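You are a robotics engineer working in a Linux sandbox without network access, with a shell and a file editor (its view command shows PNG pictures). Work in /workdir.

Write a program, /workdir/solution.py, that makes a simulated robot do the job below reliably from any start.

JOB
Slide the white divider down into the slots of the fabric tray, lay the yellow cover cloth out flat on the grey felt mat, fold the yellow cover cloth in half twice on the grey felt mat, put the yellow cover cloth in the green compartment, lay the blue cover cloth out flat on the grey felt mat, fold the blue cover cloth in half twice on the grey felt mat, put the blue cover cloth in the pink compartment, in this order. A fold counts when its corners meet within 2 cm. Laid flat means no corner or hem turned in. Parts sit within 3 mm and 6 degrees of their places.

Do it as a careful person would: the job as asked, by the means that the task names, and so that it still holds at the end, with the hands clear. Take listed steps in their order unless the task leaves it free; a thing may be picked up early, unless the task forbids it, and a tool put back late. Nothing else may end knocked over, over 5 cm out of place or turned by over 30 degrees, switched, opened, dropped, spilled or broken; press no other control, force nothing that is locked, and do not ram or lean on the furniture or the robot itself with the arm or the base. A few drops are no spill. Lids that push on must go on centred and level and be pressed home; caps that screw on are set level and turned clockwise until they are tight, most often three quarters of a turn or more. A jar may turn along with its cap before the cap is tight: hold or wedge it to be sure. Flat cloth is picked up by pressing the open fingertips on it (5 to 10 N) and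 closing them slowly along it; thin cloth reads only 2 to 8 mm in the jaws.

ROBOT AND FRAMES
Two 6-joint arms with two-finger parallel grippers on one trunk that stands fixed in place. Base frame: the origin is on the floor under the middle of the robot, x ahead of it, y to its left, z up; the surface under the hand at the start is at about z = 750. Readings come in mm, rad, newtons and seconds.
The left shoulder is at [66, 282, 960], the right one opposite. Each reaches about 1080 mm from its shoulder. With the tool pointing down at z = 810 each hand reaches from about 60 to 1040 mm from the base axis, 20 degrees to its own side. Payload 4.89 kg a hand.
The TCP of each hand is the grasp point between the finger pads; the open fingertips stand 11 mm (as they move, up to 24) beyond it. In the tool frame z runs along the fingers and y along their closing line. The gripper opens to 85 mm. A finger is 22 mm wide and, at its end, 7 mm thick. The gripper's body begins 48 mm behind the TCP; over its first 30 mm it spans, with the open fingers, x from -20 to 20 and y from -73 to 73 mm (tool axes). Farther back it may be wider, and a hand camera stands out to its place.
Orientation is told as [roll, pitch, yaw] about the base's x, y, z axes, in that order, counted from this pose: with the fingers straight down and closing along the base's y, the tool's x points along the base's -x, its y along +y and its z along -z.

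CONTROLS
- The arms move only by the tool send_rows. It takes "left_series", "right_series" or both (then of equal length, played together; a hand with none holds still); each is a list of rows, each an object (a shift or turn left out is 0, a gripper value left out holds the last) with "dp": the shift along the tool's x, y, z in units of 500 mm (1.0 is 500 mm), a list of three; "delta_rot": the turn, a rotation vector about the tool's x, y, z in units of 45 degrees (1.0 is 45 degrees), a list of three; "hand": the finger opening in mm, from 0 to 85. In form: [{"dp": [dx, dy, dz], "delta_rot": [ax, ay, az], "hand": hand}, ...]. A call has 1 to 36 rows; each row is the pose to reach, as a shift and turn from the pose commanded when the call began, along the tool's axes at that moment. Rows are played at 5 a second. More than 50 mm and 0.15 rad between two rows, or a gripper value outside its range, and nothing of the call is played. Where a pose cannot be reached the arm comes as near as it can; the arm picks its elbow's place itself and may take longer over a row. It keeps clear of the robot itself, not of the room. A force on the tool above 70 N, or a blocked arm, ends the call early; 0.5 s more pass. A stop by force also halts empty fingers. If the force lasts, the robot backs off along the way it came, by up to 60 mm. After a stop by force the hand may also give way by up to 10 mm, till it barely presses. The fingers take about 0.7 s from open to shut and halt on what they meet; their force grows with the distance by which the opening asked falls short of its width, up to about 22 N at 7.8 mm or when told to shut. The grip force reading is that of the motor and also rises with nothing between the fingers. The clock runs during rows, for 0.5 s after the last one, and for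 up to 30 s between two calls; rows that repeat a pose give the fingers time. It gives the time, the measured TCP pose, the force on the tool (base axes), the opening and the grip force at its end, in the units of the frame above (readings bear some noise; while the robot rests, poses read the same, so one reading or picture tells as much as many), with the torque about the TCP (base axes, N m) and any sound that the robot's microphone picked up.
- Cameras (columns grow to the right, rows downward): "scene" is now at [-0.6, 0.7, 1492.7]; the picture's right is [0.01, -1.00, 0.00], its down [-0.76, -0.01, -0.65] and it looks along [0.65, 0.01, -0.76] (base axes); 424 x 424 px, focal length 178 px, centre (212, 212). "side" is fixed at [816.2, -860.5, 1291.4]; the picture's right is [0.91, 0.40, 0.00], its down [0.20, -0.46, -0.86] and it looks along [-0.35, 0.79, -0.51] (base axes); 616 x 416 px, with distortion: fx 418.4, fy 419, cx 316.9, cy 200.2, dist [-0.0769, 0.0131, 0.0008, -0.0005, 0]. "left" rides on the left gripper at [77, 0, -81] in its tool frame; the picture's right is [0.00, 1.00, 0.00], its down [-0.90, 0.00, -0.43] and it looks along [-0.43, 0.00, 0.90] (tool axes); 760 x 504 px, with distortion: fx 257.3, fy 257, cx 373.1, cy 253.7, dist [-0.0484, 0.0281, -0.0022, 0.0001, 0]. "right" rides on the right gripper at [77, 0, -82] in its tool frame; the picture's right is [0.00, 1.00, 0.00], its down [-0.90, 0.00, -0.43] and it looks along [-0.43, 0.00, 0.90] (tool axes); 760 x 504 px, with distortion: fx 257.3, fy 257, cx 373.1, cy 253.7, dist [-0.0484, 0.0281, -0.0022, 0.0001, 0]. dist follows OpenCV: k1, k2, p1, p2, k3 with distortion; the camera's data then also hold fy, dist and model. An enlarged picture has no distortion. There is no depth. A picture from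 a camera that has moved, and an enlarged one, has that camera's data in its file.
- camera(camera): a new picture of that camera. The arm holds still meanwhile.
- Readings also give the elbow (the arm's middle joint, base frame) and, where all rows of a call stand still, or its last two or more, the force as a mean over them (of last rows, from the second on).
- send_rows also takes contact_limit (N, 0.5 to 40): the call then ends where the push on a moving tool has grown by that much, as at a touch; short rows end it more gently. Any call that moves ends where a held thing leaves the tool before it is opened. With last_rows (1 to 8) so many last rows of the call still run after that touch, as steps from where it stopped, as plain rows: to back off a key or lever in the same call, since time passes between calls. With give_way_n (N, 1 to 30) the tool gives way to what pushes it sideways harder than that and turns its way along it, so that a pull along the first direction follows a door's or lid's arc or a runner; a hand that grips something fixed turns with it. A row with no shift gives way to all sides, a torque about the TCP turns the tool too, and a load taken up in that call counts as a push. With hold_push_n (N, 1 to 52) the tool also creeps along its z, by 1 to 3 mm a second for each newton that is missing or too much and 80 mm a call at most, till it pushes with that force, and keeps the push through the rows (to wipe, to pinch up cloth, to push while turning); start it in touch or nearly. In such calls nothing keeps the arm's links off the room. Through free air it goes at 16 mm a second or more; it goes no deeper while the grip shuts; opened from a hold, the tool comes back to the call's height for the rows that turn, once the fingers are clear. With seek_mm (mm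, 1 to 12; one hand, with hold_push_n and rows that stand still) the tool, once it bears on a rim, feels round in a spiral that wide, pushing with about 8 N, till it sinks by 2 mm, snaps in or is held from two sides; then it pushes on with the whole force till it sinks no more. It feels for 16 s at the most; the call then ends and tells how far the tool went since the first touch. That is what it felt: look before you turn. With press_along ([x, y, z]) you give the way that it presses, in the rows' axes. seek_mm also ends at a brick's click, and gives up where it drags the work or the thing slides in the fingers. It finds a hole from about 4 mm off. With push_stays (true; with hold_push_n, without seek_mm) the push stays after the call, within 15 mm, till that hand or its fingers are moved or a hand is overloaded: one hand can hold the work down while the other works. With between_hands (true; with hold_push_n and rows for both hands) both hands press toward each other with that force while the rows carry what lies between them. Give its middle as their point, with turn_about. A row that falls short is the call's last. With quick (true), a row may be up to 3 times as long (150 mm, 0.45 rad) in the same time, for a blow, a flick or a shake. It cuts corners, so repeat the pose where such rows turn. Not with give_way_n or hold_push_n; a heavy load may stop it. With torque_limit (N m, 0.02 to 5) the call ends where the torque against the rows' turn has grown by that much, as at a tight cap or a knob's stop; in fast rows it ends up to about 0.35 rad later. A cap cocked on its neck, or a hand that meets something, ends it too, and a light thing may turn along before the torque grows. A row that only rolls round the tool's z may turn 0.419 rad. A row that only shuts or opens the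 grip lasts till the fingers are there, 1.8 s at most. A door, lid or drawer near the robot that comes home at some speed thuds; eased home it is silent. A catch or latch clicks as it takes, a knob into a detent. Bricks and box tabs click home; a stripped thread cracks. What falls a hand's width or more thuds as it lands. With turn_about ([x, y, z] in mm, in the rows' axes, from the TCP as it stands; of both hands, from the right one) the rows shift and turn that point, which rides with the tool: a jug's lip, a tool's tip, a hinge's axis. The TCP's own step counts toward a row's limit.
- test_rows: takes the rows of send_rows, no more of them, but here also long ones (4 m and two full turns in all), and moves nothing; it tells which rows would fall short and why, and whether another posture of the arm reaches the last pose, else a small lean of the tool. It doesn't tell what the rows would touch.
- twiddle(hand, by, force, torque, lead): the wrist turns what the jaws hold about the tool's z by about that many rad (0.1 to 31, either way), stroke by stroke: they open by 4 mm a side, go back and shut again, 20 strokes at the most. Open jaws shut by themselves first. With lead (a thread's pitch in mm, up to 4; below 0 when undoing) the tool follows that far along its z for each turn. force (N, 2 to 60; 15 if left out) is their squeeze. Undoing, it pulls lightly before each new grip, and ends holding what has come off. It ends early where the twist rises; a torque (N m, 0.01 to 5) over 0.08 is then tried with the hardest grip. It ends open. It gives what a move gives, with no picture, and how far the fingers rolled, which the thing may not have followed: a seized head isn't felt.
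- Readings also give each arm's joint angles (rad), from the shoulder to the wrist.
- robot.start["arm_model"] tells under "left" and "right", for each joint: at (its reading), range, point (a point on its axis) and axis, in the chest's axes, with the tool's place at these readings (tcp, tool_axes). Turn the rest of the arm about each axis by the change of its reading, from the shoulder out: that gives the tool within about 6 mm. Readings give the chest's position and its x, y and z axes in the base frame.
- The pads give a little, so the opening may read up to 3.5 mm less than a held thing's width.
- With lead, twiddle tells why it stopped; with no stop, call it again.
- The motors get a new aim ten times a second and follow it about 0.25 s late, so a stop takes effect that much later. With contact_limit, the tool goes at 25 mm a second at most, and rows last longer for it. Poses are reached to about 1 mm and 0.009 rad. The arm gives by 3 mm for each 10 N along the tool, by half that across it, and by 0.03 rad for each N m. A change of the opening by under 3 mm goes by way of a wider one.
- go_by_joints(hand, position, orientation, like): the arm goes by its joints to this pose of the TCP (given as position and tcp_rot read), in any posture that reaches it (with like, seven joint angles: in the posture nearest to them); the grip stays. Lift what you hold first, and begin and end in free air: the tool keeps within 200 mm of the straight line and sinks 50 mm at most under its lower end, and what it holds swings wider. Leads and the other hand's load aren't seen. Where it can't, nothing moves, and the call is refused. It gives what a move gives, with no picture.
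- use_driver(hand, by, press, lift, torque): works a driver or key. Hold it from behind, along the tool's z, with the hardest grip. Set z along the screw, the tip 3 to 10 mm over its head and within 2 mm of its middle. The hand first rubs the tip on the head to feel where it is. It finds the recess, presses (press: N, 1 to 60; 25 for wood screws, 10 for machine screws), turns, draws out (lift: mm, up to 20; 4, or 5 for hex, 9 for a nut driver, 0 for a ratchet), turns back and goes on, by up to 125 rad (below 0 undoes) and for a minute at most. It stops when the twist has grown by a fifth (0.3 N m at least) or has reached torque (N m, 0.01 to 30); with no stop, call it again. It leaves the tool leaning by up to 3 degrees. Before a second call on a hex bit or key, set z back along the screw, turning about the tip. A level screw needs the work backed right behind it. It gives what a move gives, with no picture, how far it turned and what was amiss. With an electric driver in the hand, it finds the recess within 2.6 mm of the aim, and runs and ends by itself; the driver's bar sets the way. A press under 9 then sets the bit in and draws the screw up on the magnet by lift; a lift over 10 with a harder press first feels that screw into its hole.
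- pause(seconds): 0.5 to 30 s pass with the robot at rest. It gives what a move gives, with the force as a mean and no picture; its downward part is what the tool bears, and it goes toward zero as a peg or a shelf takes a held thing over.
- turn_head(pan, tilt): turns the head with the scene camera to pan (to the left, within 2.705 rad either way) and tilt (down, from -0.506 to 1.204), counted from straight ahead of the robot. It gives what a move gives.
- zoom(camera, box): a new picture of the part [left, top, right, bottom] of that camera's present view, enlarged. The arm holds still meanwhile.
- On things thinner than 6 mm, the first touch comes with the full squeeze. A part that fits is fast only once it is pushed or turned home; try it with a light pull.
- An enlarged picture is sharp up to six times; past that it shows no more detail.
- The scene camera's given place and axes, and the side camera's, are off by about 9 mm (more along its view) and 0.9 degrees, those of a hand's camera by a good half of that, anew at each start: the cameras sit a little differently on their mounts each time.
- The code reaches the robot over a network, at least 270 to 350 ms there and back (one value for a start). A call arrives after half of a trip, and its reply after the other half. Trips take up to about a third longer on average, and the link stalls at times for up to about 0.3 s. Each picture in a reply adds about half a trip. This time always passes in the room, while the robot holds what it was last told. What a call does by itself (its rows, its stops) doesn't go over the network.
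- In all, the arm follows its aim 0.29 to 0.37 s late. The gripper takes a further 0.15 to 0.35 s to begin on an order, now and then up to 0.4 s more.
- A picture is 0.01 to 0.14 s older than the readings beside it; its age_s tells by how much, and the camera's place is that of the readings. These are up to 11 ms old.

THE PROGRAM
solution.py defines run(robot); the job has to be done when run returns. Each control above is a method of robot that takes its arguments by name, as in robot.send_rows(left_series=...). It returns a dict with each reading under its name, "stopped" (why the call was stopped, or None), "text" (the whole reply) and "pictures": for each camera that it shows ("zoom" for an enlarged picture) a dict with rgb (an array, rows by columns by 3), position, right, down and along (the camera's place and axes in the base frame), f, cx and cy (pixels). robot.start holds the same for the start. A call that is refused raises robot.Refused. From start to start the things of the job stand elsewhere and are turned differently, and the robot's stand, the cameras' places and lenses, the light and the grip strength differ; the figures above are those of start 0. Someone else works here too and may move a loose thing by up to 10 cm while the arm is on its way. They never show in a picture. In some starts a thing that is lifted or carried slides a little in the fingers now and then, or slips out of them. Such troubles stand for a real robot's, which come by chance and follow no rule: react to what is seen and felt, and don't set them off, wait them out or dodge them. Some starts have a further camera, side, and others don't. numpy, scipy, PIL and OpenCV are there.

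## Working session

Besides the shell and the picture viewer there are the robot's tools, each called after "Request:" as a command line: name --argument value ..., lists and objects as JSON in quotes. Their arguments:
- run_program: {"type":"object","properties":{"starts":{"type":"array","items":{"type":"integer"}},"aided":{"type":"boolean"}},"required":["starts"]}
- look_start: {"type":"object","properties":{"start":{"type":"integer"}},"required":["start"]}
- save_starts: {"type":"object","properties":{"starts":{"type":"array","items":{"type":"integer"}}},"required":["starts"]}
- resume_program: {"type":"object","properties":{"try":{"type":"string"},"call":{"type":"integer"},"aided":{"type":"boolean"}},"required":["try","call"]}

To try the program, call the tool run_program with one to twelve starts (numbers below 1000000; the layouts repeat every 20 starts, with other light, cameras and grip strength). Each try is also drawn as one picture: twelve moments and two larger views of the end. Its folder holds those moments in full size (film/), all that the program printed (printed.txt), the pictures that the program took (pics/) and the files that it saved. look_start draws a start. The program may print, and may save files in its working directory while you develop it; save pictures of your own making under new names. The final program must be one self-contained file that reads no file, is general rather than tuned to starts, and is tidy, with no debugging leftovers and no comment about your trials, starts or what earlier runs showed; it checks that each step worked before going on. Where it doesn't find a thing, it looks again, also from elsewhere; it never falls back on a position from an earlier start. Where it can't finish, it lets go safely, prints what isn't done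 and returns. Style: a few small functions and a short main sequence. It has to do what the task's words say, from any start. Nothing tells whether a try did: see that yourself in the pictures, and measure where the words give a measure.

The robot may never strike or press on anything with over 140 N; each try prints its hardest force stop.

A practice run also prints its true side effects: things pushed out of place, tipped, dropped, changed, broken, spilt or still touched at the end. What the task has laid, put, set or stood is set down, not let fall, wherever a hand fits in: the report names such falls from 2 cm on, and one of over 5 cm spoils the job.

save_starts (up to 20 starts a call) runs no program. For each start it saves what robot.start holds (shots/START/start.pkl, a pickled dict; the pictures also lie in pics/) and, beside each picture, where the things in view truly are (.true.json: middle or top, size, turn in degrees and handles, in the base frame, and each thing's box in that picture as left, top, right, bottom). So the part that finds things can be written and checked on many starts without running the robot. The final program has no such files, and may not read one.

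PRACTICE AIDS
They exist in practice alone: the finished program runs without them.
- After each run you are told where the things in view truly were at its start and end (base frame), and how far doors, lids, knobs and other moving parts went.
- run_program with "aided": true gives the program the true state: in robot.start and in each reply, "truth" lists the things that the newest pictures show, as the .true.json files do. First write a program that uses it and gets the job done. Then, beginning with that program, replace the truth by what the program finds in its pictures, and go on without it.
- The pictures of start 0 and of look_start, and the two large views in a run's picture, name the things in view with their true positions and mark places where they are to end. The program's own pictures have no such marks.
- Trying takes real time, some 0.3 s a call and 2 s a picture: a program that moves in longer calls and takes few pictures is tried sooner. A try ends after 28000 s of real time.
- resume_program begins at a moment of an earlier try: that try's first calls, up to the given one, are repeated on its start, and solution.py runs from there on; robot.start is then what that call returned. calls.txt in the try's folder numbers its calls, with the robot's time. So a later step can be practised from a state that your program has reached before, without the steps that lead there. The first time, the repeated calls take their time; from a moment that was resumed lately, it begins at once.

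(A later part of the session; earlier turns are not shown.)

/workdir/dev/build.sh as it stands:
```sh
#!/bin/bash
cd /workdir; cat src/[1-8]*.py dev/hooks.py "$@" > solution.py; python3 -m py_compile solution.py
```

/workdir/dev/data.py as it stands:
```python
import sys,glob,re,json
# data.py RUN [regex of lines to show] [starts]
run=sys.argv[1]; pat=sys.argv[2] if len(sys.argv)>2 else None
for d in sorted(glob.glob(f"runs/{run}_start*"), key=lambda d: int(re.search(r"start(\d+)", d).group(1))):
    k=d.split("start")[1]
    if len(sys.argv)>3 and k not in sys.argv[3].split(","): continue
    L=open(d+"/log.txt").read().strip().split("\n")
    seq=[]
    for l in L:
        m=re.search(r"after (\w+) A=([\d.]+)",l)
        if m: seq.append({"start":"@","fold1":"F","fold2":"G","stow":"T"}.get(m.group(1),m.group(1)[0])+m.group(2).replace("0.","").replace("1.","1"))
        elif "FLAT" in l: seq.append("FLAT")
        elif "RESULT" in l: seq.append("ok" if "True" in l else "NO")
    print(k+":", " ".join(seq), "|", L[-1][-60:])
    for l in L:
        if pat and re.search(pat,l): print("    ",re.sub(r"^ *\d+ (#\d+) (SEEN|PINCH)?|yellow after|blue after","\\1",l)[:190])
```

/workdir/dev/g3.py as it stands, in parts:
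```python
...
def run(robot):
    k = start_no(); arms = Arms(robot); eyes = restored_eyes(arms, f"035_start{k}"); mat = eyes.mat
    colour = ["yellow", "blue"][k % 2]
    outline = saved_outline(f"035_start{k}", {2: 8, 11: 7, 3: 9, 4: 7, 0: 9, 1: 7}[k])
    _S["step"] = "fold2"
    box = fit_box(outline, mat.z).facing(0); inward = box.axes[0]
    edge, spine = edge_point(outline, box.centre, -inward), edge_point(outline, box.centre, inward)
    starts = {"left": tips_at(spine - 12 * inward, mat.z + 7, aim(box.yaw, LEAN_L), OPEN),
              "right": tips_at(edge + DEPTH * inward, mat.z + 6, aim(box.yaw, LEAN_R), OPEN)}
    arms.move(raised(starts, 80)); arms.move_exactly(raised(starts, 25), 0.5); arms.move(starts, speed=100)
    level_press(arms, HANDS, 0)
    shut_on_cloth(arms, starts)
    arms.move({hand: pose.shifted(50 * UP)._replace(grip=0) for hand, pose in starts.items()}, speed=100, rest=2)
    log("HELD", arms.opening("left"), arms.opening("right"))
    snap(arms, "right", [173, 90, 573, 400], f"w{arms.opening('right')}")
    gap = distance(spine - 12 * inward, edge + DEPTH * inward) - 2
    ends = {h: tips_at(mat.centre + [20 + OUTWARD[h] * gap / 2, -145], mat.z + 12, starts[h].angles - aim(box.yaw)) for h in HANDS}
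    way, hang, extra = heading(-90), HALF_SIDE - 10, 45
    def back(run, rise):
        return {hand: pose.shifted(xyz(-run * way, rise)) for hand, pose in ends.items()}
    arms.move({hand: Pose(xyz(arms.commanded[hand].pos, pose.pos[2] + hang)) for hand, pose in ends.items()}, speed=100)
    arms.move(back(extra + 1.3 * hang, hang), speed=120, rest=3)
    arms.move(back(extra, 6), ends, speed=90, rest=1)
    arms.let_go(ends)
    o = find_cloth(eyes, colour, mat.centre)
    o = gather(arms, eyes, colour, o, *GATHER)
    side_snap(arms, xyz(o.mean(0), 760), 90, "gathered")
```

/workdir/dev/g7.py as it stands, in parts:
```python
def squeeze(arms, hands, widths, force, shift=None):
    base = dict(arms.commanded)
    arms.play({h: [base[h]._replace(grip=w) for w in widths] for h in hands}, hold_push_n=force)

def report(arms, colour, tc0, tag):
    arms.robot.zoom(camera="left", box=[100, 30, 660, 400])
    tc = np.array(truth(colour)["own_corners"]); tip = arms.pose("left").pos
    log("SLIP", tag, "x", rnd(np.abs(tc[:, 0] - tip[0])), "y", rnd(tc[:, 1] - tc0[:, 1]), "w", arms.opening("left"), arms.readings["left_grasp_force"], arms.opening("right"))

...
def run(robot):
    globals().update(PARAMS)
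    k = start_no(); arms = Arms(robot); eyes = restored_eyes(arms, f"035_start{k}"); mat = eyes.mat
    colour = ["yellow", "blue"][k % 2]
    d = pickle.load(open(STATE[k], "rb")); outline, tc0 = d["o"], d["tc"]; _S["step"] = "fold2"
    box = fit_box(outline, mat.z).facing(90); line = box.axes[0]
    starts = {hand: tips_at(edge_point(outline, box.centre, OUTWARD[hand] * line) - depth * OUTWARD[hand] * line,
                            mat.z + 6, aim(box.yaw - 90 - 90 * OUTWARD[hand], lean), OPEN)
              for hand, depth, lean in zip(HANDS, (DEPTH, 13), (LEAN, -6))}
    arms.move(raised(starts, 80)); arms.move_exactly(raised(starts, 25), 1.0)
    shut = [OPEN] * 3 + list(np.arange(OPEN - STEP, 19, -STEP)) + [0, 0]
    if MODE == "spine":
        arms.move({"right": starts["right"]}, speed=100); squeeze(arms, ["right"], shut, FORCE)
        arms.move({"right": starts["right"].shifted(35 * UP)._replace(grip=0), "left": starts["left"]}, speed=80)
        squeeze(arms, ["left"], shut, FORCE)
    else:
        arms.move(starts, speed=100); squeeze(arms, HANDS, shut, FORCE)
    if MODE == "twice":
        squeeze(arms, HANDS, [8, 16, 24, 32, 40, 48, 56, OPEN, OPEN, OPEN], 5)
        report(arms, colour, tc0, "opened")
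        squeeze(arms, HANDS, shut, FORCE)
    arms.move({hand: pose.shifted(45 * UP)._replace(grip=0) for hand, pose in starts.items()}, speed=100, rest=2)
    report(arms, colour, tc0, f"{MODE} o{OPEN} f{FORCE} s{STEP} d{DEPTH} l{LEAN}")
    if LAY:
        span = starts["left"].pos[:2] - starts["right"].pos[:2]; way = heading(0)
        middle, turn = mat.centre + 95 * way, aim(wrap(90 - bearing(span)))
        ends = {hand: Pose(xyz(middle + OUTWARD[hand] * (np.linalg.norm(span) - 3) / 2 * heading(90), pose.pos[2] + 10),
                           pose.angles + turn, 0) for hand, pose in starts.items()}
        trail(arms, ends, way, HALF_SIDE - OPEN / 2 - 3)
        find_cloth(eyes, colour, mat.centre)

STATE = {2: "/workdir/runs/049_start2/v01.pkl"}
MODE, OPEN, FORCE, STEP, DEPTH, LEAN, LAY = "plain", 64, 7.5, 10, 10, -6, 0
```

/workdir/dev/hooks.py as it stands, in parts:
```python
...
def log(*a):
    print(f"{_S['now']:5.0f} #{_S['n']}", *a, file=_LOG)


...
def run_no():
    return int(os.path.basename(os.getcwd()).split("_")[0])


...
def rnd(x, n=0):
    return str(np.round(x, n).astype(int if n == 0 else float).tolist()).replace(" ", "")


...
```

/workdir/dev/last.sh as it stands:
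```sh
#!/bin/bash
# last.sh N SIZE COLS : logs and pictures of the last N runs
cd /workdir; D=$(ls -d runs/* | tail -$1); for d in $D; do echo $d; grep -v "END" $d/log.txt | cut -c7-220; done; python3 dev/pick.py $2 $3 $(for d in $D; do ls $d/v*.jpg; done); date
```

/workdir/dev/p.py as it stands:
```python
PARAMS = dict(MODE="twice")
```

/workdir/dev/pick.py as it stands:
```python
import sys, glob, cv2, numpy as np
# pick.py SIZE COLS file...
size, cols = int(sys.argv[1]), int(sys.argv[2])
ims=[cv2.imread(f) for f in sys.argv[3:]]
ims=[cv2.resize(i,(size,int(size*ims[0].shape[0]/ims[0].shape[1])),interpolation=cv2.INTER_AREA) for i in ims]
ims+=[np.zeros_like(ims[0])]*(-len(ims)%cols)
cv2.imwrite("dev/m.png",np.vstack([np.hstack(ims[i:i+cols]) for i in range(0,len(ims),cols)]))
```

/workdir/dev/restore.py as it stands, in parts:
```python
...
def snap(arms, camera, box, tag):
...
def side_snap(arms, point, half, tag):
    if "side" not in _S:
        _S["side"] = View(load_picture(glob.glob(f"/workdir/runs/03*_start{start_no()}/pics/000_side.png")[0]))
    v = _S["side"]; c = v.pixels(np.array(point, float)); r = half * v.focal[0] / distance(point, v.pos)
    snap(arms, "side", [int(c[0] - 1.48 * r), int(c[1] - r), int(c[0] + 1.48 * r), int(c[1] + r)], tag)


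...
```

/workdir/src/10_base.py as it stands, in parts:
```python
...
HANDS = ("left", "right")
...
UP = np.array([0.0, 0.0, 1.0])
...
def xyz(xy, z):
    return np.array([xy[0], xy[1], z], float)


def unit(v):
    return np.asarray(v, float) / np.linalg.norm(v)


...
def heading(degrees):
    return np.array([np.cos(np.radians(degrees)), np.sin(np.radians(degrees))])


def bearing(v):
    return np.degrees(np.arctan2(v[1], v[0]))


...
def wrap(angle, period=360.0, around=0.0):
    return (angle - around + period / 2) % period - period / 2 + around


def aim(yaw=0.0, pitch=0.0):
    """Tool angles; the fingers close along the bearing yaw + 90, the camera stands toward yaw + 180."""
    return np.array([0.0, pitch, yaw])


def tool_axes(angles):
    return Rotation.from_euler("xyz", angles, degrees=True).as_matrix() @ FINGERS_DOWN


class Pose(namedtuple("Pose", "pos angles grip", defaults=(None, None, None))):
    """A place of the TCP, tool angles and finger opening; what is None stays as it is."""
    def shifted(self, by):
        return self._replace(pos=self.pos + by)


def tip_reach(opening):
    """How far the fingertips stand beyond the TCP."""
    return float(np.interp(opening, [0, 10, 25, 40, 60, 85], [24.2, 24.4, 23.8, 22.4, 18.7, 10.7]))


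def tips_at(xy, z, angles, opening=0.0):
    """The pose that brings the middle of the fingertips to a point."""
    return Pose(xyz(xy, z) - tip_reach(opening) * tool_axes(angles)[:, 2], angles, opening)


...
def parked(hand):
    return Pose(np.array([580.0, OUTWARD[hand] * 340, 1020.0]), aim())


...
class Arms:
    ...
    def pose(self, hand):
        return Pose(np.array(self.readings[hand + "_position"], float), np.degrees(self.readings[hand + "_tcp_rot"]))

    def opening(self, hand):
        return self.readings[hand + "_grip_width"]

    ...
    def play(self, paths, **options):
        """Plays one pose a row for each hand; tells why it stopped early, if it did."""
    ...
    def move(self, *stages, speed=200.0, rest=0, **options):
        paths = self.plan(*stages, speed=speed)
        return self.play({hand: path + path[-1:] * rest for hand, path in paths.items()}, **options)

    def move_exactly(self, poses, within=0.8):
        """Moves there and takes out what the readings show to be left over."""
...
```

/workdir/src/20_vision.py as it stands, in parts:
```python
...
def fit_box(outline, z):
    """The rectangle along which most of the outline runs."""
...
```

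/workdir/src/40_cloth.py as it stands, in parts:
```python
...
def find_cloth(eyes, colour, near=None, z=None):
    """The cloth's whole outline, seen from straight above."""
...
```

Request:
resume_program --try "049_start2" --call 133 --aided true

```text
start 2: the program ran to its end; ended at 393 s after 10 calls; force stops 0; side effects: cherry cloth is still touched; picture: runs/050_start2/film.png
truly, at the start (base frame, mm): white divider middle [615.0, -475.0, 779.0], turned -13.0 degrees; yellow cover cloth middle [556.0, 307.0, 767.0], its own corners [[517.0, 301.0, 752.0], [540.0, 397.0, 751.0], [505.0, 247.0, 774.0], [600.0, 181.0, 751.0]], 27% lying open; grey felt mat top [625.0, -15.0, 754.0], turned -90.0 degrees; green compartment top [723.0, -315.0, 757.0], turned -90.0 degrees; blue cover cloth middle [750.0, 308.0, 766.0], its own corners [[645.0, 335.0, 751.0], [712.0, 268.0, 751.0], [785.0, 182.0, 751.0], [804.0, 389.0, 751.0]], 35% lying open; pink compartment top [544.0, -315.0, 757.0], turned -90.0 degrees; fabric tray middle [633.0, -315.0, 770.0], turned -90.0 degrees; slotted stand middle [615.0, -475.0, 760.0], turned -103.0 degrees; light switch rocker middle [1036.0, 200.0, 1143.0], turned to 7.0 degrees (shut -7.0, open 7.0)
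truly, at the end (base frame, mm): white divider middle [632.0, -315.0, 780.0], turned -90.0 degrees; yellow cover cloth middle [625.0, -56.0, 770.0], its own corners [[526.0, 6.0, 767.0], [519.0, 2.0, 766.0], [736.0, -2.0, 762.0], [721.0, 7.0, 755.0]], 38% lying open; grey felt mat top [625.0, -15.0, 754.0], turned -90.0 degrees; green compartment top [722.0, -315.0, 757.0], turned -90.0 degrees; blue cover cloth middle [750.0, 308.0, 766.0], its own corners [[645.0, 335.0, 751.0], [712.0, 268.0, 751.0], [785.0, 182.0, 751.0], [804.0, 389.0, 751.0]], 35% lying open; pink compartment top [543.0, -315.0, 757.0], turned -90.0 degrees; fabric tray middle [633.0, -315.0, 770.0], turned -90.0 degrees; slotted stand middle [615.0, -475.0, 760.0], turned -103.0 degrees
truly, parts that move: light switch rocker turns from -7 (shut) to 7 (open) degrees: 7 at the start, 7 to 7 on the way, 7 at the end
```

```bash
cd /workdir; sed -n '118,136p' runs/049_start2/calls.txt | cut -c1-100; cat $(ls -d runs/* | tail -1)/log.txt | cut -c7-200
```

```text
118 311.4 s send_rows
119 315.0 s send_rows
120 315.4 s zoom
121 319.7 s send_rows
122 321.1 s send_rows
123 322.4 s send_rows
124 323.8 s send_rows
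125 331.8 s send_rows
126 334.1 s send_rows
127 336.5 s send_rows
128 339.7 s send_rows
129 344.6 s send_rows
130 347.1 s send_rows
131 349.1 s send_rows
132 353.9 s send_rows
133 354.2 s zoom
134 360.7 s send_rows
135 362.1 s send_rows
136 363.4 s send_rows
#7 SLIP opened x [114,115,131,116] y [-8,-3,-7,-2] w 64.7 0.1 64.4
#10 SLIP twice o64 f7.5 s10 d10 l-6 x [98,106,112,96] y [-6,-8,-13,-7] w 3.5 20.6 3.6
#10 END
```

```bash
cd /workdir; python3 - <<'EOF'
s=open("dev/g7.py").read()
s=s.replace('''    globals().update(PARAMS)
''','''    globals().update(PARAMS[run_no() - BASE])
''')
s=s.replace('''        arms.move({"right": starts["right"]}, speed=100); squeeze''','''        arms.move({"right": starts["right"]}, speed=100); settle(arms, ["right"]); squeeze''')
s=s.replace('''        squeeze(arms, ["left"], shut, FORCE)''','''        settle(arms, ["left"]); squeeze(arms, ["left"], shut, FORCE)''')
s=s.replace('''arms.move(starts, speed=100); squeeze''','''arms.move(starts, speed=100); settle(arms, HANDS); squeeze''')
s=s.replace('''def report(''','''def settle(arms, hands):
    arms.play({h: [arms.commanded[h]] * 7 for h in hands}, hold_push_n=FORCE)
    h = hands[0]
    log("PRESS", h, rnd(arms.pose(h).angles, 1), rnd(arms.readings[h + '_contact_force'], 1), rnd(tool_axes(arms.commanded[h].angles).T @ np.array(arms.readings[h + "_torque"]), 2))

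def report(''')
open("dev/g7.py","w").write(s)
EOF
cat > dev/t.sh <<'EOF'
#!/bin/bash
# t.sh FILE 'dict(...), dict(...)' : one parameter set for each of the next runs
cd /workdir; N=$(ls runs | tail -1 | cut -c1-3); echo "BASE = $((10#$N + 1))
PARAMS = [$2]" > dev/p.py; dev/build.sh dev/restore.py dev/g4.py dev/$1.py dev/p.py
EOF
cat > dev/logs.sh <<'EOF'
#!/bin/bash
cd /workdir; for d in $(ls -d runs/* | tail -$1); do echo ${d#runs/}; grep -v "END\|TRAIL\|RESULT" $d/log.txt | cut -c7-200; done; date
EOF
chmod +x dev/logs.sh; dev/t.sh g7 'dict(FORCE=7.5), dict(FORCE=14), dict(MODE="spine"), dict(DEPTH=20, LEAN=0), dict(OPEN=82)'
```

```text
(no output)
```

Request:
resume_program --try "049_start2" --call 133 --aided true

```text
start 2: the program ran to its end; ended at 378 s after 9 calls; force stops 0; side effects: cherry cloth is still touched; picture: runs/051_start2/film.png
truly, at the start (base frame, mm): white divider middle [615.0, -475.0, 779.0], turned -13.0 degrees; yellow cover cloth middle [556.0, 307.0, 767.0], its own corners [[517.0, 301.0, 752.0], [540.0, 397.0, 751.0], [505.0, 247.0, 774.0], [600.0, 181.0, 751.0]], 27% lying open; grey felt mat top [625.0, -15.0, 754.0], turned -90.0 degrees; green compartment top [723.0, -315.0, 757.0], turned -90.0 degrees; blue cover cloth middle [750.0, 308.0, 766.0], its own corners [[645.0, 335.0, 751.0], [712.0, 268.0, 751.0], [785.0, 182.0, 751.0], [804.0, 389.0, 751.0]], 35% lying open; pink compartment top [544.0, -315.0, 757.0], turned -90.0 degrees; fabric tray middle [633.0, -315.0, 770.0], turned -90.0 degrees; slotted stand middle [615.0, -475.0, 760.0], turned -103.0 degrees; light switch rocker middle [1036.0, 200.0, 1143.0], turned to 7.0 degrees (shut -7.0, open 7.0)
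truly, at the end (base frame, mm): white divider middle [632.0, -315.0, 780.0], turned -90.0 degrees; yellow cover cloth middle [625.0, -55.0, 770.0], its own corners [[523.0, 8.0, 767.0], [516.0, 2.0, 766.0], [738.0, 1.0, 762.0], [722.0, 9.0, 755.0]], 39% lying open; grey felt mat top [625.0, -15.0, 754.0], turned -90.0 degrees; green compartment top [722.0, -315.0, 757.0], turned -90.0 degrees; blue cover cloth middle [750.0, 308.0, 766.0], its own corners [[645.0, 335.0, 751.0], [712.0, 268.0, 751.0], [785.0, 182.0, 751.0], [804.0, 389.0, 751.0]], 35% lying open; pink compartment top [543.0, -315.0, 757.0], turned -90.0 degrees; fabric tray middle [633.0, -315.0, 770.0], turned -90.0 degrees; slotted stand middle [615.0, -475.0, 760.0], turned -103.0 degrees
truly, parts that move: light switch rocker turns from -7 (shut) to 7 (open) degrees: 7 at the start, 7 to 7 on the way, 7 at the end
```

Request:
resume_program --try "049_start2" --call 133 --aided true

```text
start 2: the program ran to its end; ended at 378 s after 9 calls; force stops 0; side effects: cherry cloth is still touched; picture: runs/052_start2/film.png
truly, at the start (base frame, mm): white divider middle [615.0, -475.0, 779.0], turned -13.0 degrees; yellow cover cloth middle [556.0, 307.0, 767.0], its own corners [[517.0, 301.0, 752.0], [540.0, 397.0, 751.0], [505.0, 247.0, 774.0], [600.0, 181.0, 751.0]], 27% lying open; grey felt mat top [625.0, -15.0, 754.0], turned -90.0 degrees; green compartment top [723.0, -315.0, 757.0], turned -90.0 degrees; blue cover cloth middle [750.0, 308.0, 766.0], its own corners [[645.0, 335.0, 751.0], [712.0, 268.0, 751.0], [785.0, 182.0, 751.0], [804.0, 389.0, 751.0]], 35% lying open; pink compartment top [544.0, -315.0, 757.0], turned -90.0 degrees; fabric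 tray middle [633.0, -315.0, 770.0], turned -90.0 degrees; slotted stand middle [615.0, -475.0, 760.0], turned -103.0 degrees; light switch rocker middle [1036.0, 200.0, 1143.0], turned to 7.0 degrees (shut -7.0, open 7.0)
truly, at the end (base frame, mm): white divider middle [632.0, -315.0, 780.0], turned -90.0 degrees; yellow cover cloth middle [624.0, -56.0, 768.0], its own corners [[521.0, 5.0, 767.0], [514.0, -1.0, 766.0], [738.0, 1.0, 761.0], [722.0, 8.0, 755.0]], 39% lying open; grey felt mat top [625.0, -15.0, 754.0], turned -90.0 degrees; green compartment top [722.0, -315.0, 757.0], turned -90.0 degrees; blue cover cloth middle [750.0, 308.0, 766.0], its own corners [[645.0, 335.0, 751.0], [712.0, 268.0, 751.0], [785.0, 182.0, 751.0], [804.0, 389.0, 751.0]], 35% lying open; pink compartment top [543.0, -315.0, 757.0], turned -90.0 degrees; fabric tray middle [633.0, -315.0, 770.0], turned -90.0 degrees; slotted stand middle [615.0, -475.0, 760.0], turned -103.0 degrees
truly, parts that move: light switch rocker turns from -7 (shut) to 7 (open) degrees: 7 at the start, 7 to 7 on the way, 7 at the end
```

Request:
resume_program --try "049_start2" --call 133 --aided true

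```text
start 2: the program ran to its end; ended at 389 s after 12 calls; force stops 0; side effects: cherry cloth is still touched; picture: runs/053_start2/film.png
truly, at the start (base frame, mm): white divider middle [615.0, -475.0, 779.0], turned -13.0 degrees; yellow cover cloth middle [556.0, 307.0, 767.0], its own corners [[517.0, 301.0, 752.0], [540.0, 397.0, 751.0], [505.0, 247.0, 774.0], [600.0, 181.0, 751.0]], 27% lying open; grey felt mat top [625.0, -15.0, 754.0], turned -90.0 degrees; green compartment top [723.0, -315.0, 757.0], turned -90.0 degrees; blue cover cloth middle [750.0, 308.0, 766.0], its own corners [[645.0, 335.0, 751.0], [712.0, 268.0, 751.0], [785.0, 182.0, 751.0], [804.0, 389.0, 751.0]], 35% lying open; pink compartment top [544.0, -315.0, 757.0], turned -90.0 degrees; fabric tray middle [633.0, -315.0, 770.0], turned -90.0 degrees; slotted stand middle [615.0, -475.0, 760.0], turned -103.0 degrees; light switch rocker middle [1036.0, 200.0, 1143.0], turned to 7.0 degrees (shut -7.0, open 7.0)
truly, at the end (base frame, mm): white divider middle [632.0, -315.0, 780.0], turned -90.0 degrees; yellow cover cloth middle [624.0, -54.0, 772.0], its own corners [[525.0, 5.0, 769.0], [525.0, 10.0, 761.0], [727.0, 2.0, 763.0], [712.0, 12.0, 757.0]], 36% lying open; grey felt mat top [625.0, -15.0, 754.0], turned -90.0 degrees; green compartment top [722.0, -315.0, 757.0], turned -90.0 degrees; blue cover cloth middle [750.0, 308.0, 766.0], its own corners [[645.0, 335.0, 751.0], [712.0, 268.0, 751.0], [785.0, 182.0, 751.0], [804.0, 389.0, 751.0]], 35% lying open; pink compartment top [543.0, -315.0, 757.0], turned -90.0 degrees; fabric tray middle [633.0, -315.0, 770.0], turned -90.0 degrees; slotted stand middle [615.0, -475.0, 760.0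], turned -103.0 degrees
truly, parts that move: light switch rocker turns from -7 (shut) to 7 (open) degrees: 7 at the start, 7 to 7 on the way, 7 at the end
```

Request:
resume_program --try "049_start2" --call 133 --aided true

```text
start 2: the program ran to its end; ended at 379 s after 8 calls; force stops 0; side effects: cherry cloth is still touched; picture: runs/054_start2/film.png
truly, at the start (base frame, mm): white divider middle [615.0, -475.0, 779.0], turned -13.0 degrees; yellow cover cloth middle [556.0, 307.0, 767.0], its own corners [[517.0, 301.0, 752.0], [540.0, 397.0, 751.0], [505.0, 247.0, 774.0], [600.0, 181.0, 751.0]], 27% lying open; grey felt mat top [625.0, -15.0, 754.0], turned -90.0 degrees; green compartment top [723.0, -315.0, 757.0], turned -90.0 degrees; blue cover cloth middle [750.0, 308.0, 766.0], its own corners [[645.0, 335.0, 751.0], [712.0, 268.0, 751.0], [785.0, 182.0, 751.0], [804.0, 389.0, 751.0]], 35% lying open; pink compartment top [544.0, -315.0, 757.0], turned -90.0 degrees; fabric tray middle [633.0, -315.0, 770.0], turned -90.0 degrees; slotted stand middle [615.0, -475.0, 760.0], turned -103.0 degrees; light switch rocker middle [1036.0, 200.0, 1143.0], turned to 7.0 degrees (shut -7.0, open 7.0)
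truly, at the end (base frame, mm): white divider middle [632.0, -315.0, 780.0], turned -90.0 degrees; yellow cover cloth middle [624.0, -54.0, 771.0], its own corners [[525.0, 10.0, 766.0], [518.0, 4.0, 766.0], [736.0, 1.0, 762.0], [721.0, 10.0, 755.0]], 39% lying open; grey felt mat top [625.0, -15.0, 754.0], turned -90.0 degrees; green compartment top [722.0, -315.0, 757.0], turned -90.0 degrees; blue cover cloth middle [750.0, 308.0, 766.0], its own corners [[645.0, 335.0, 751.0], [712.0, 268.0, 751.0], [785.0, 182.0, 751.0], [804.0, 389.0, 751.0]], 35% lying open; pink compartment top [543.0, -315.0, 757.0], turned -90.0 degrees; fabric tray middle [633.0, -315.0, 770.0], turned -90.0 degrees; slotted stand middle [615.0, -475.0, 760.0], turned -103.0 degrees
truly, parts that move: light switch rocker turns from -7 (shut) to 7 (open) degrees: 7 at the start, 7 to 7 on the way, 7 at the end
```

Request:
resume_program --try "049_start2" --call 133 --aided true

```text
start 2: the program ran to its end; ended at 378 s after 9 calls; force stops 0; side effects: cherry cloth is still touched; picture: runs/055_start2/film.png
truly, at the start (base frame, mm): white divider middle [615.0, -475.0, 779.0], turned -13.0 degrees; yellow cover cloth middle [556.0, 307.0, 767.0], its own corners [[517.0, 301.0, 752.0], [540.0, 397.0, 751.0], [505.0, 247.0, 774.0], [600.0, 181.0, 751.0]], 27% lying open; grey felt mat top [625.0, -15.0, 754.0], turned -90.0 degrees; green compartment top [723.0, -315.0, 757.0], turned -90.0 degrees; blue cover cloth middle [750.0, 308.0, 766.0], its own corners [[645.0, 335.0, 751.0], [712.0, 268.0, 751.0], [785.0, 182.0, 751.0], [804.0, 389.0, 751.0]], 35% lying open; pink compartment top [544.0, -315.0, 757.0], turned -90.0 degrees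; fabric tray middle [633.0, -315.0, 770.0], turned -90.0 degrees; slotted stand middle [615.0, -475.0, 760.0], turned -103.0 degrees; light switch rocker middle [1036.0, 200.0, 1143.0], turned to 7.0 degrees (shut -7.0, open 7.0)
truly, at the end (base frame, mm): white divider middle [632.0, -315.0, 780.0], turned -90.0 degrees; yellow cover cloth middle [626.0, -54.0, 772.0], its own corners [[537.0, 12.0, 768.0], [530.0, 7.0, 765.0], [733.0, -4.0, 764.0], [714.0, 10.0, 755.0]], 36% lying open; grey felt mat top [625.0, -15.0, 754.0], turned -90.0 degrees; green compartment top [722.0, -315.0, 757.0], turned -90.0 degrees; blue cover cloth middle [750.0, 308.0, 766.0], its own corners [[645.0, 335.0, 751.0], [712.0, 268.0, 751.0], [785.0, 182.0, 751.0], [804.0, 389.0, 751.0]], 35% lying open; pink compartment top [543.0, -315.0, 757.0], turned -90.0 degrees; fabric tray middle [633.0, -315.0, 770.0], turned -90.0 degrees; slotted stand middle [615.0, -475.0, 760.0], turned -103.0 degrees
truly, parts that move: light switch rocker turns from -7 (shut) to 7 (open) degrees: 7 at the start, 7 to 7 on the way, 7 at the end
```

```bash
cd /workdir; dev/logs.sh 5
```

```text
051_start2
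#6 PRESS left [0.1,-6.1,-90.0] [-1.3,3.5,7.4] [0.15,0.11,0.03]
#9 SLIP plain o64 f7.5 s10 d10 l-6 x [101,108,114,98] y [-4,-8,-10,-5] w 3.4 20.8 3.6
052_start2
#6 PRESS left [0.4,-6.4,-90.0] [-1.0,1.8,12.2] [0.1,0.1,-0.01]
#9 SLIP plain o64 f14 s10 d10 l-6 x [102,109,115,99] y [-7,-11,-10,-6] w 3.6 21.2 3.6
053_start2
#6 PRESS right [0.1,-5.8,90.2] [-1.6,-1.2,8.2] [-0.06,0.08,-0.01]
#9 PRESS left [0.2,-6.4,-89.9] [-1.8,0.1,7.7] [0.17,0.03,0.0]
#12 SLIP spine o64 f7.5 s10 d10 l-6 x [101,101,101,86] y [-7,0,-9,-2] w 4.1 20.4 5.2
054_start2
#5 PRESS left [-0.1,-0.2,-90.3] [-1.0,1.5,9.6] [0.1,0.05,-0.01]
#8 SLIP plain o64 f7.5 s10 d20 l0 x [100,107,111,96] y [-2,-6,-10,-4] w 3.5 20.6 3.3
055_start2
#6 PRESS left [0.1,-5.7,-89.9] [-0.3,0.4,7.4] [0.08,0.03,0.01]
#9 SLIP plain o82 f7.5 s10 d10 l-6 x [89,96,107,88] y [0,-3,-15,-4] w 4.5 20.8 5.7
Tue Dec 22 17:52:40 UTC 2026
```

```bash
cd /workdir; python3 - <<'EOF'
s=open("dev/g7.py").read()
s=s.replace('''    else:
        arms.move(starts, speed=100); settle''','''    elif MODE == "steps":
        arms.move(starts, speed=100); settle(arms, HANDS)
        for w in (52, 40, 28, 16, 8, 0):
            squeeze(arms, HANDS, [w + 5 * (w > 8), w, w], FORCE); report(arms, colour, tc0, f"at {w}")
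            snap(arms, "left", [293, 210, 453, 340], f"{w}")
    else:
        arms.move(starts, speed=100); settle''')
s=s.replace('''        find_cloth(eyes, colour, mat.centre)
''','''        o = find_cloth(eyes, colour, mat.centre)
        for w in JOG:
            o = jog(arms, eyes, colour, o, w)
        side_snap(arms, xyz(o.mean(0), 760), 80, "end")
''')
s=s.replace('''STATE =''','''JOG = ()
STATE =''')
open("dev/g7.py","w").write(s)
EOF
cat >> dev/g4.py <<'EOF'

def jog(arms, eyes, colour, outline, width):
    mat, hand = eyes.mat, "left"
    box = fit_box(outline, mat.z)
    tip = max(box.corners, key=lambda corner: (corner - box.centre) @ heading(135))
    inward = unit(box.centre - tip)
    pose = tips_at(tip + 18 * inward, mat.z + 3, aim(wrap(bearing(inward), 180)), 84)
    arms.move({hand: pose.shifted(60 * UP), "right": parked("right")}); arms.move_exactly({hand: pose.shifted(25 * UP)}, 1.5); arms.move({hand: pose}, speed=100)
    arms.play({hand: [pose] * 5}, hold_push_n=3)
    z = arms.pose(hand).pos[2] - tip_reach(84)
    rows = [tips_at(pose.pos[:2], z - 0.5, pose.angles, w) for w in (*np.arange(78, width, -6), width, width, width)]
    arms.play({hand: rows})
    log("JOG", width, arms.opening(hand), round(z - mat.z, 1), arms.readings["left_contact_force"])
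    arms.move({hand: Pose(arms.commanded[hand].pos + 3 * UP, grip=width + 8)}, rest=1)
    arms.move({hand: Pose(arms.commanded[hand].pos + 70 * UP)})
    return find_cloth(eyes, colour, box.centre)
EOF
dev/t.sh g7 'dict(MODE="steps"), dict(MODE="spine", LAY=1, JOG=(44, 28))'
```

```text
(no output)
```

Request:
resume_program --try "049_start2" --call 133 --aided true

```text
start 2: the program ran to its end; ended at 397 s after 26 calls; force stops 0; side effects: cherry cloth is still touched; picture: runs/056_start2/film.png
truly, at the start (base frame, mm): white divider middle [615.0, -475.0, 779.0], turned -13.0 degrees; yellow cover cloth middle [556.0, 307.0, 767.0], its own corners [[517.0, 301.0, 752.0], [540.0, 397.0, 751.0], [505.0, 247.0, 774.0], [600.0, 181.0, 751.0]], 27% lying open; grey felt mat top [625.0, -15.0, 754.0], turned -90.0 degrees; green compartment top [723.0, -315.0, 757.0], turned -90.0 degrees; blue cover cloth middle [750.0, 308.0, 766.0], its own corners [[645.0, 335.0, 751.0], [712.0, 268.0, 751.0], [785.0, 182.0, 751.0], [804.0, 389.0, 751.0]], 35% lying open; pink compartment top [544.0, -315.0, 757.0], turned -90.0 degrees; fabric tray middle [633.0, -315.0, 770.0], turned -90.0 degrees; slotted stand middle [615.0, -475.0, 760.0], turned -103.0 degrees; light switch rocker middle [1036.0, 200.0, 1143.0], turned to 7.0 degrees (shut -7.0, open 7.0)
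truly, at the end (base frame, mm): white divider middle [632.0, -315.0, 780.0], turned -90.0 degrees; yellow cover cloth middle [624.0, -55.0, 771.0], its own corners [[524.0, 11.0, 765.0], [516.0, 3.0, 766.0], [738.0, -3.0, 763.0], [723.0, 7.0, 755.0]], 39% lying open; grey felt mat top [625.0, -15.0, 754.0], turned -90.0 degrees; green compartment top [722.0, -315.0, 757.0], turned -90.0 degrees; blue cover cloth middle [750.0, 308.0, 766.0], its own corners [[645.0, 335.0, 751.0], [712.0, 268.0, 751.0], [785.0, 182.0, 751.0], [804.0, 389.0, 751.0]], 35% lying open; pink compartment top [543.0, -315.0, 757.0], turned -90.0 degrees; fabric tray middle [633.0, -315.0, 770.0], turned -90.0 degrees; slotted stand middle [615.0, -475.0, 760.0], turned -103.0 degrees
truly, parts that move: light switch rocker turns from -7 (shut) to 7 (open) degrees: 7 at the start, 7 to 7 on the way, 7 at the end
```

Request:
resume_program --try "049_start2" --call 133 --aided true

```text
start 2: the program ran to its end; ended at 455 s after 39 calls; force stops 0; side effects: none; picture: runs/057_start2/film.png
truly, at the start (base frame, mm): white divider middle [615.0, -475.0, 779.0], turned -13.0 degrees; yellow cover cloth middle [556.0, 307.0, 767.0], its own corners [[517.0, 301.0, 752.0], [540.0, 397.0, 751.0], [505.0, 247.0, 774.0], [600.0, 181.0, 751.0]], 27% lying open; grey felt mat top [625.0, -15.0, 754.0], turned -90.0 degrees; green compartment top [723.0, -315.0, 757.0], turned -90.0 degrees; blue cover cloth middle [750.0, 308.0, 766.0], its own corners [[645.0, 335.0, 751.0], [712.0, 268.0, 751.0], [785.0, 182.0, 751.0], [804.0, 389.0, 751.0]], 35% lying open; pink compartment top [544.0, -315.0, 757.0], turned -90.0 degrees; fabric tray middle [633.0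, -315.0, 770.0], turned -90.0 degrees; slotted stand middle [615.0, -475.0, 760.0], turned -103.0 degrees; light switch rocker middle [1036.0, 200.0, 1143.0], turned to 7.0 degrees (shut -7.0, open 7.0)
truly, at the end (base frame, mm): white divider middle [632.0, -315.0, 780.0], turned -90.0 degrees; yellow cover cloth middle [679.0, -14.0, 760.0], its own corners [[616.0, 54.0, 773.0], [618.0, 56.0, 763.0], [615.0, 48.0, 755.0], [644.0, 58.0, 763.0]], 25% lying open; grey felt mat top [625.0, -15.0, 754.0], turned -90.0 degrees; green compartment top [722.0, -315.0, 757.0], turned -90.0 degrees; blue cover cloth middle [750.0, 308.0, 766.0], its own corners [[645.0, 335.0, 751.0], [712.0, 268.0, 751.0], [785.0, 182.0, 751.0], [804.0, 389.0, 751.0]], 35% lying open; pink compartment top [543.0, -315.0, 757.0], turned -90.0 degrees; fabric tray middle [633.0, -315.0, 770.0], turned -90.0 degrees
truly, parts that move: light switch rocker turns from -7 (shut) to 7 (open) degrees: 7 at the start, 7 to 7 on the way, 7 at the end
```

```bash
cd /workdir; dev/last.sh 2 300 5 | grep -v "TRAIL\|PRESS"
```

```text
runs/056_start2
#8 SLIP at 52 x [128,130,134,128] y [2,2,0,1] w 52.8 0.3 50.4
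#11 SLIP at 40 x [124,127,135,125] y [0,0,-3,-2] w 39.2 2.9 38.4
#14 SLIP at 28 x [118,122,132,120] y [1,1,-6,-2] w 27.9 2.5 27.2
#17 SLIP at 16 x [113,118,128,111] y [1,0,-9,-3] w 14.8 1.0 15.8
#20 SLIP at 8 x [109,117,126,109] y [-1,-4,-11,-4] w 6.4 2.3 6.5
#23 SLIP at 0 x [109,117,125,108] y [-3,-7,-13,-6] w 6.4 2.0 3.5
#26 SLIP steps o64 f7.5 s10 d10 l-6 x [101,109,113,98] y [-1,-7,-14,-7] w 3.7 20.4 3.5
runs/057_start2
#12 SLIP spine o64 f7.5 s10 d10 l-6 x [101,101,101,86] y [-7,0,-9,-2] w 4.1 20.4 5.2
#19 SEEN v1 yellow after fold2 A=0.25 box[135,143] around[148,145] short[2,3,15,0] dent-12 | open 0.25 top 777 SPREAD 40 flat38 [[-10,-2,22],[-9,0,12],[-7,-5,5],[27,8,11]]
#24 JOG 44 42.6 1.0 [1.5, -0.6, 5.2]
#28 SEEN v2 yellow after fold2 A=0.25 box[141,137] around[145,144] short[0,2,0,14] dent-11 | open 0.25 top 777 SPREAD 36 flat35 [[-9,-2,23],[-8,1,12],[-7,-5,5],[25,6,13]]
#34 JOG 28 28.8 1.0 [-1.1, 0.3, 5.5]
#38 SEEN v3 yellow after fold2 A=0.25 box[139,138] around[142,142] short[0,4,1,9] dent-7 | open 0.25 top 776 SPREAD 32 flat31 [[-7,0,23],[-5,2,13],[-8,-6,5],[21,4,13]]
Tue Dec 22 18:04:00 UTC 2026
```

View /workdir/dev/m.png

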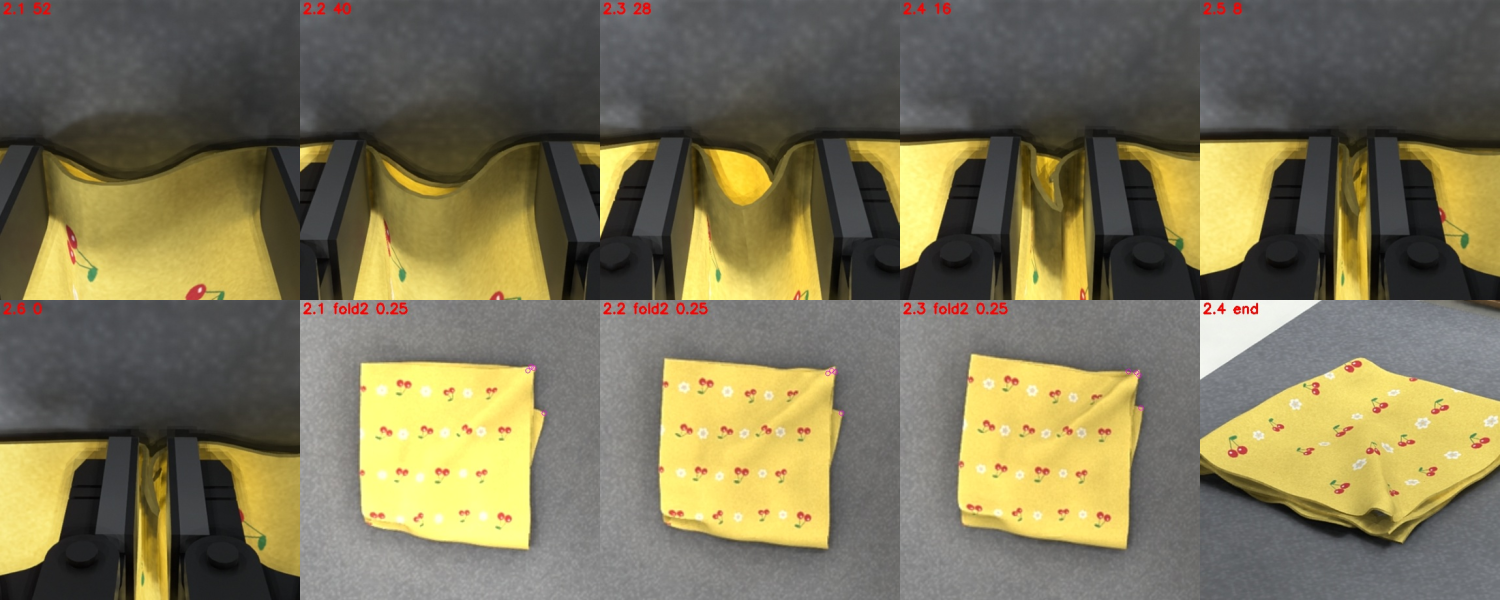

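```bash
cd /workdir; python3 dev/data.py 035; python3 dev/pick.py 190 8 $(for k in 5 7 8 9 10; do ls runs/035_start$k/v*.jpg | tail -8; done)
```

```text
0: @26 d41 s57 s87 i91 i91 s95 i97 FLAT F50 ok G26 ok T27 ok |   461 #171 END
1: @33 d46 s41 d52 s63 s97 FLAT F50 ok NO @49 s49 s50 s48 | <run_path>.Failed: dev time limit
2: @26 d46 s60 s80 i94 s91 i99 FLAT F50 ok NO @49 s51 s50 s50 | <run_path>.Failed: dev time limit
3: @33 d49 s78 s94 i96 i98 s97 i100 FLAT F50 ok NO @49 s48 s47 s48 | <run_path>.Failed: dev time limit
4: @26 d42 s71 s75 s89 i96 FLAT F50 ok G26 ok T24 ok |   399 #151 END
5: @32 d48 s69 s82 i91 s85 i92 i93 s96 i96 i96 s46 d55 | <run_path>.Failed: dev time limit
6: @26 d41 s37 d37 s43 d47 s62 s80 i87 s84 i89 s87 i88 | <run_path>.Failed: dev time limit
7:  | <run_path>.Failed: the divider is no longer in the hand
8:  | <run_path>.Failed: the divider is no longer in the hand
9: @33 d51 s64 s59 s65 s66 d27 d42 s84 i87 s91 i94 i95 | <run_path>.Failed: dev time limit
10: @26 d46 d56 d53 s47 d54 d49 s65 s65 s63 | <run_path>.Failed: dev time limit
11: @33 d47 s72 s77 s91 i100 FLAT F50 ok NO @50 s50 s50 s50 d56 | <run_path>.Failed: dev time limitls: cannot access 'runs/035_start7/v*.jpg': No such file or directory
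ls: cannot access 'runs/035_start8/v*.jpg': No such file or directory
```

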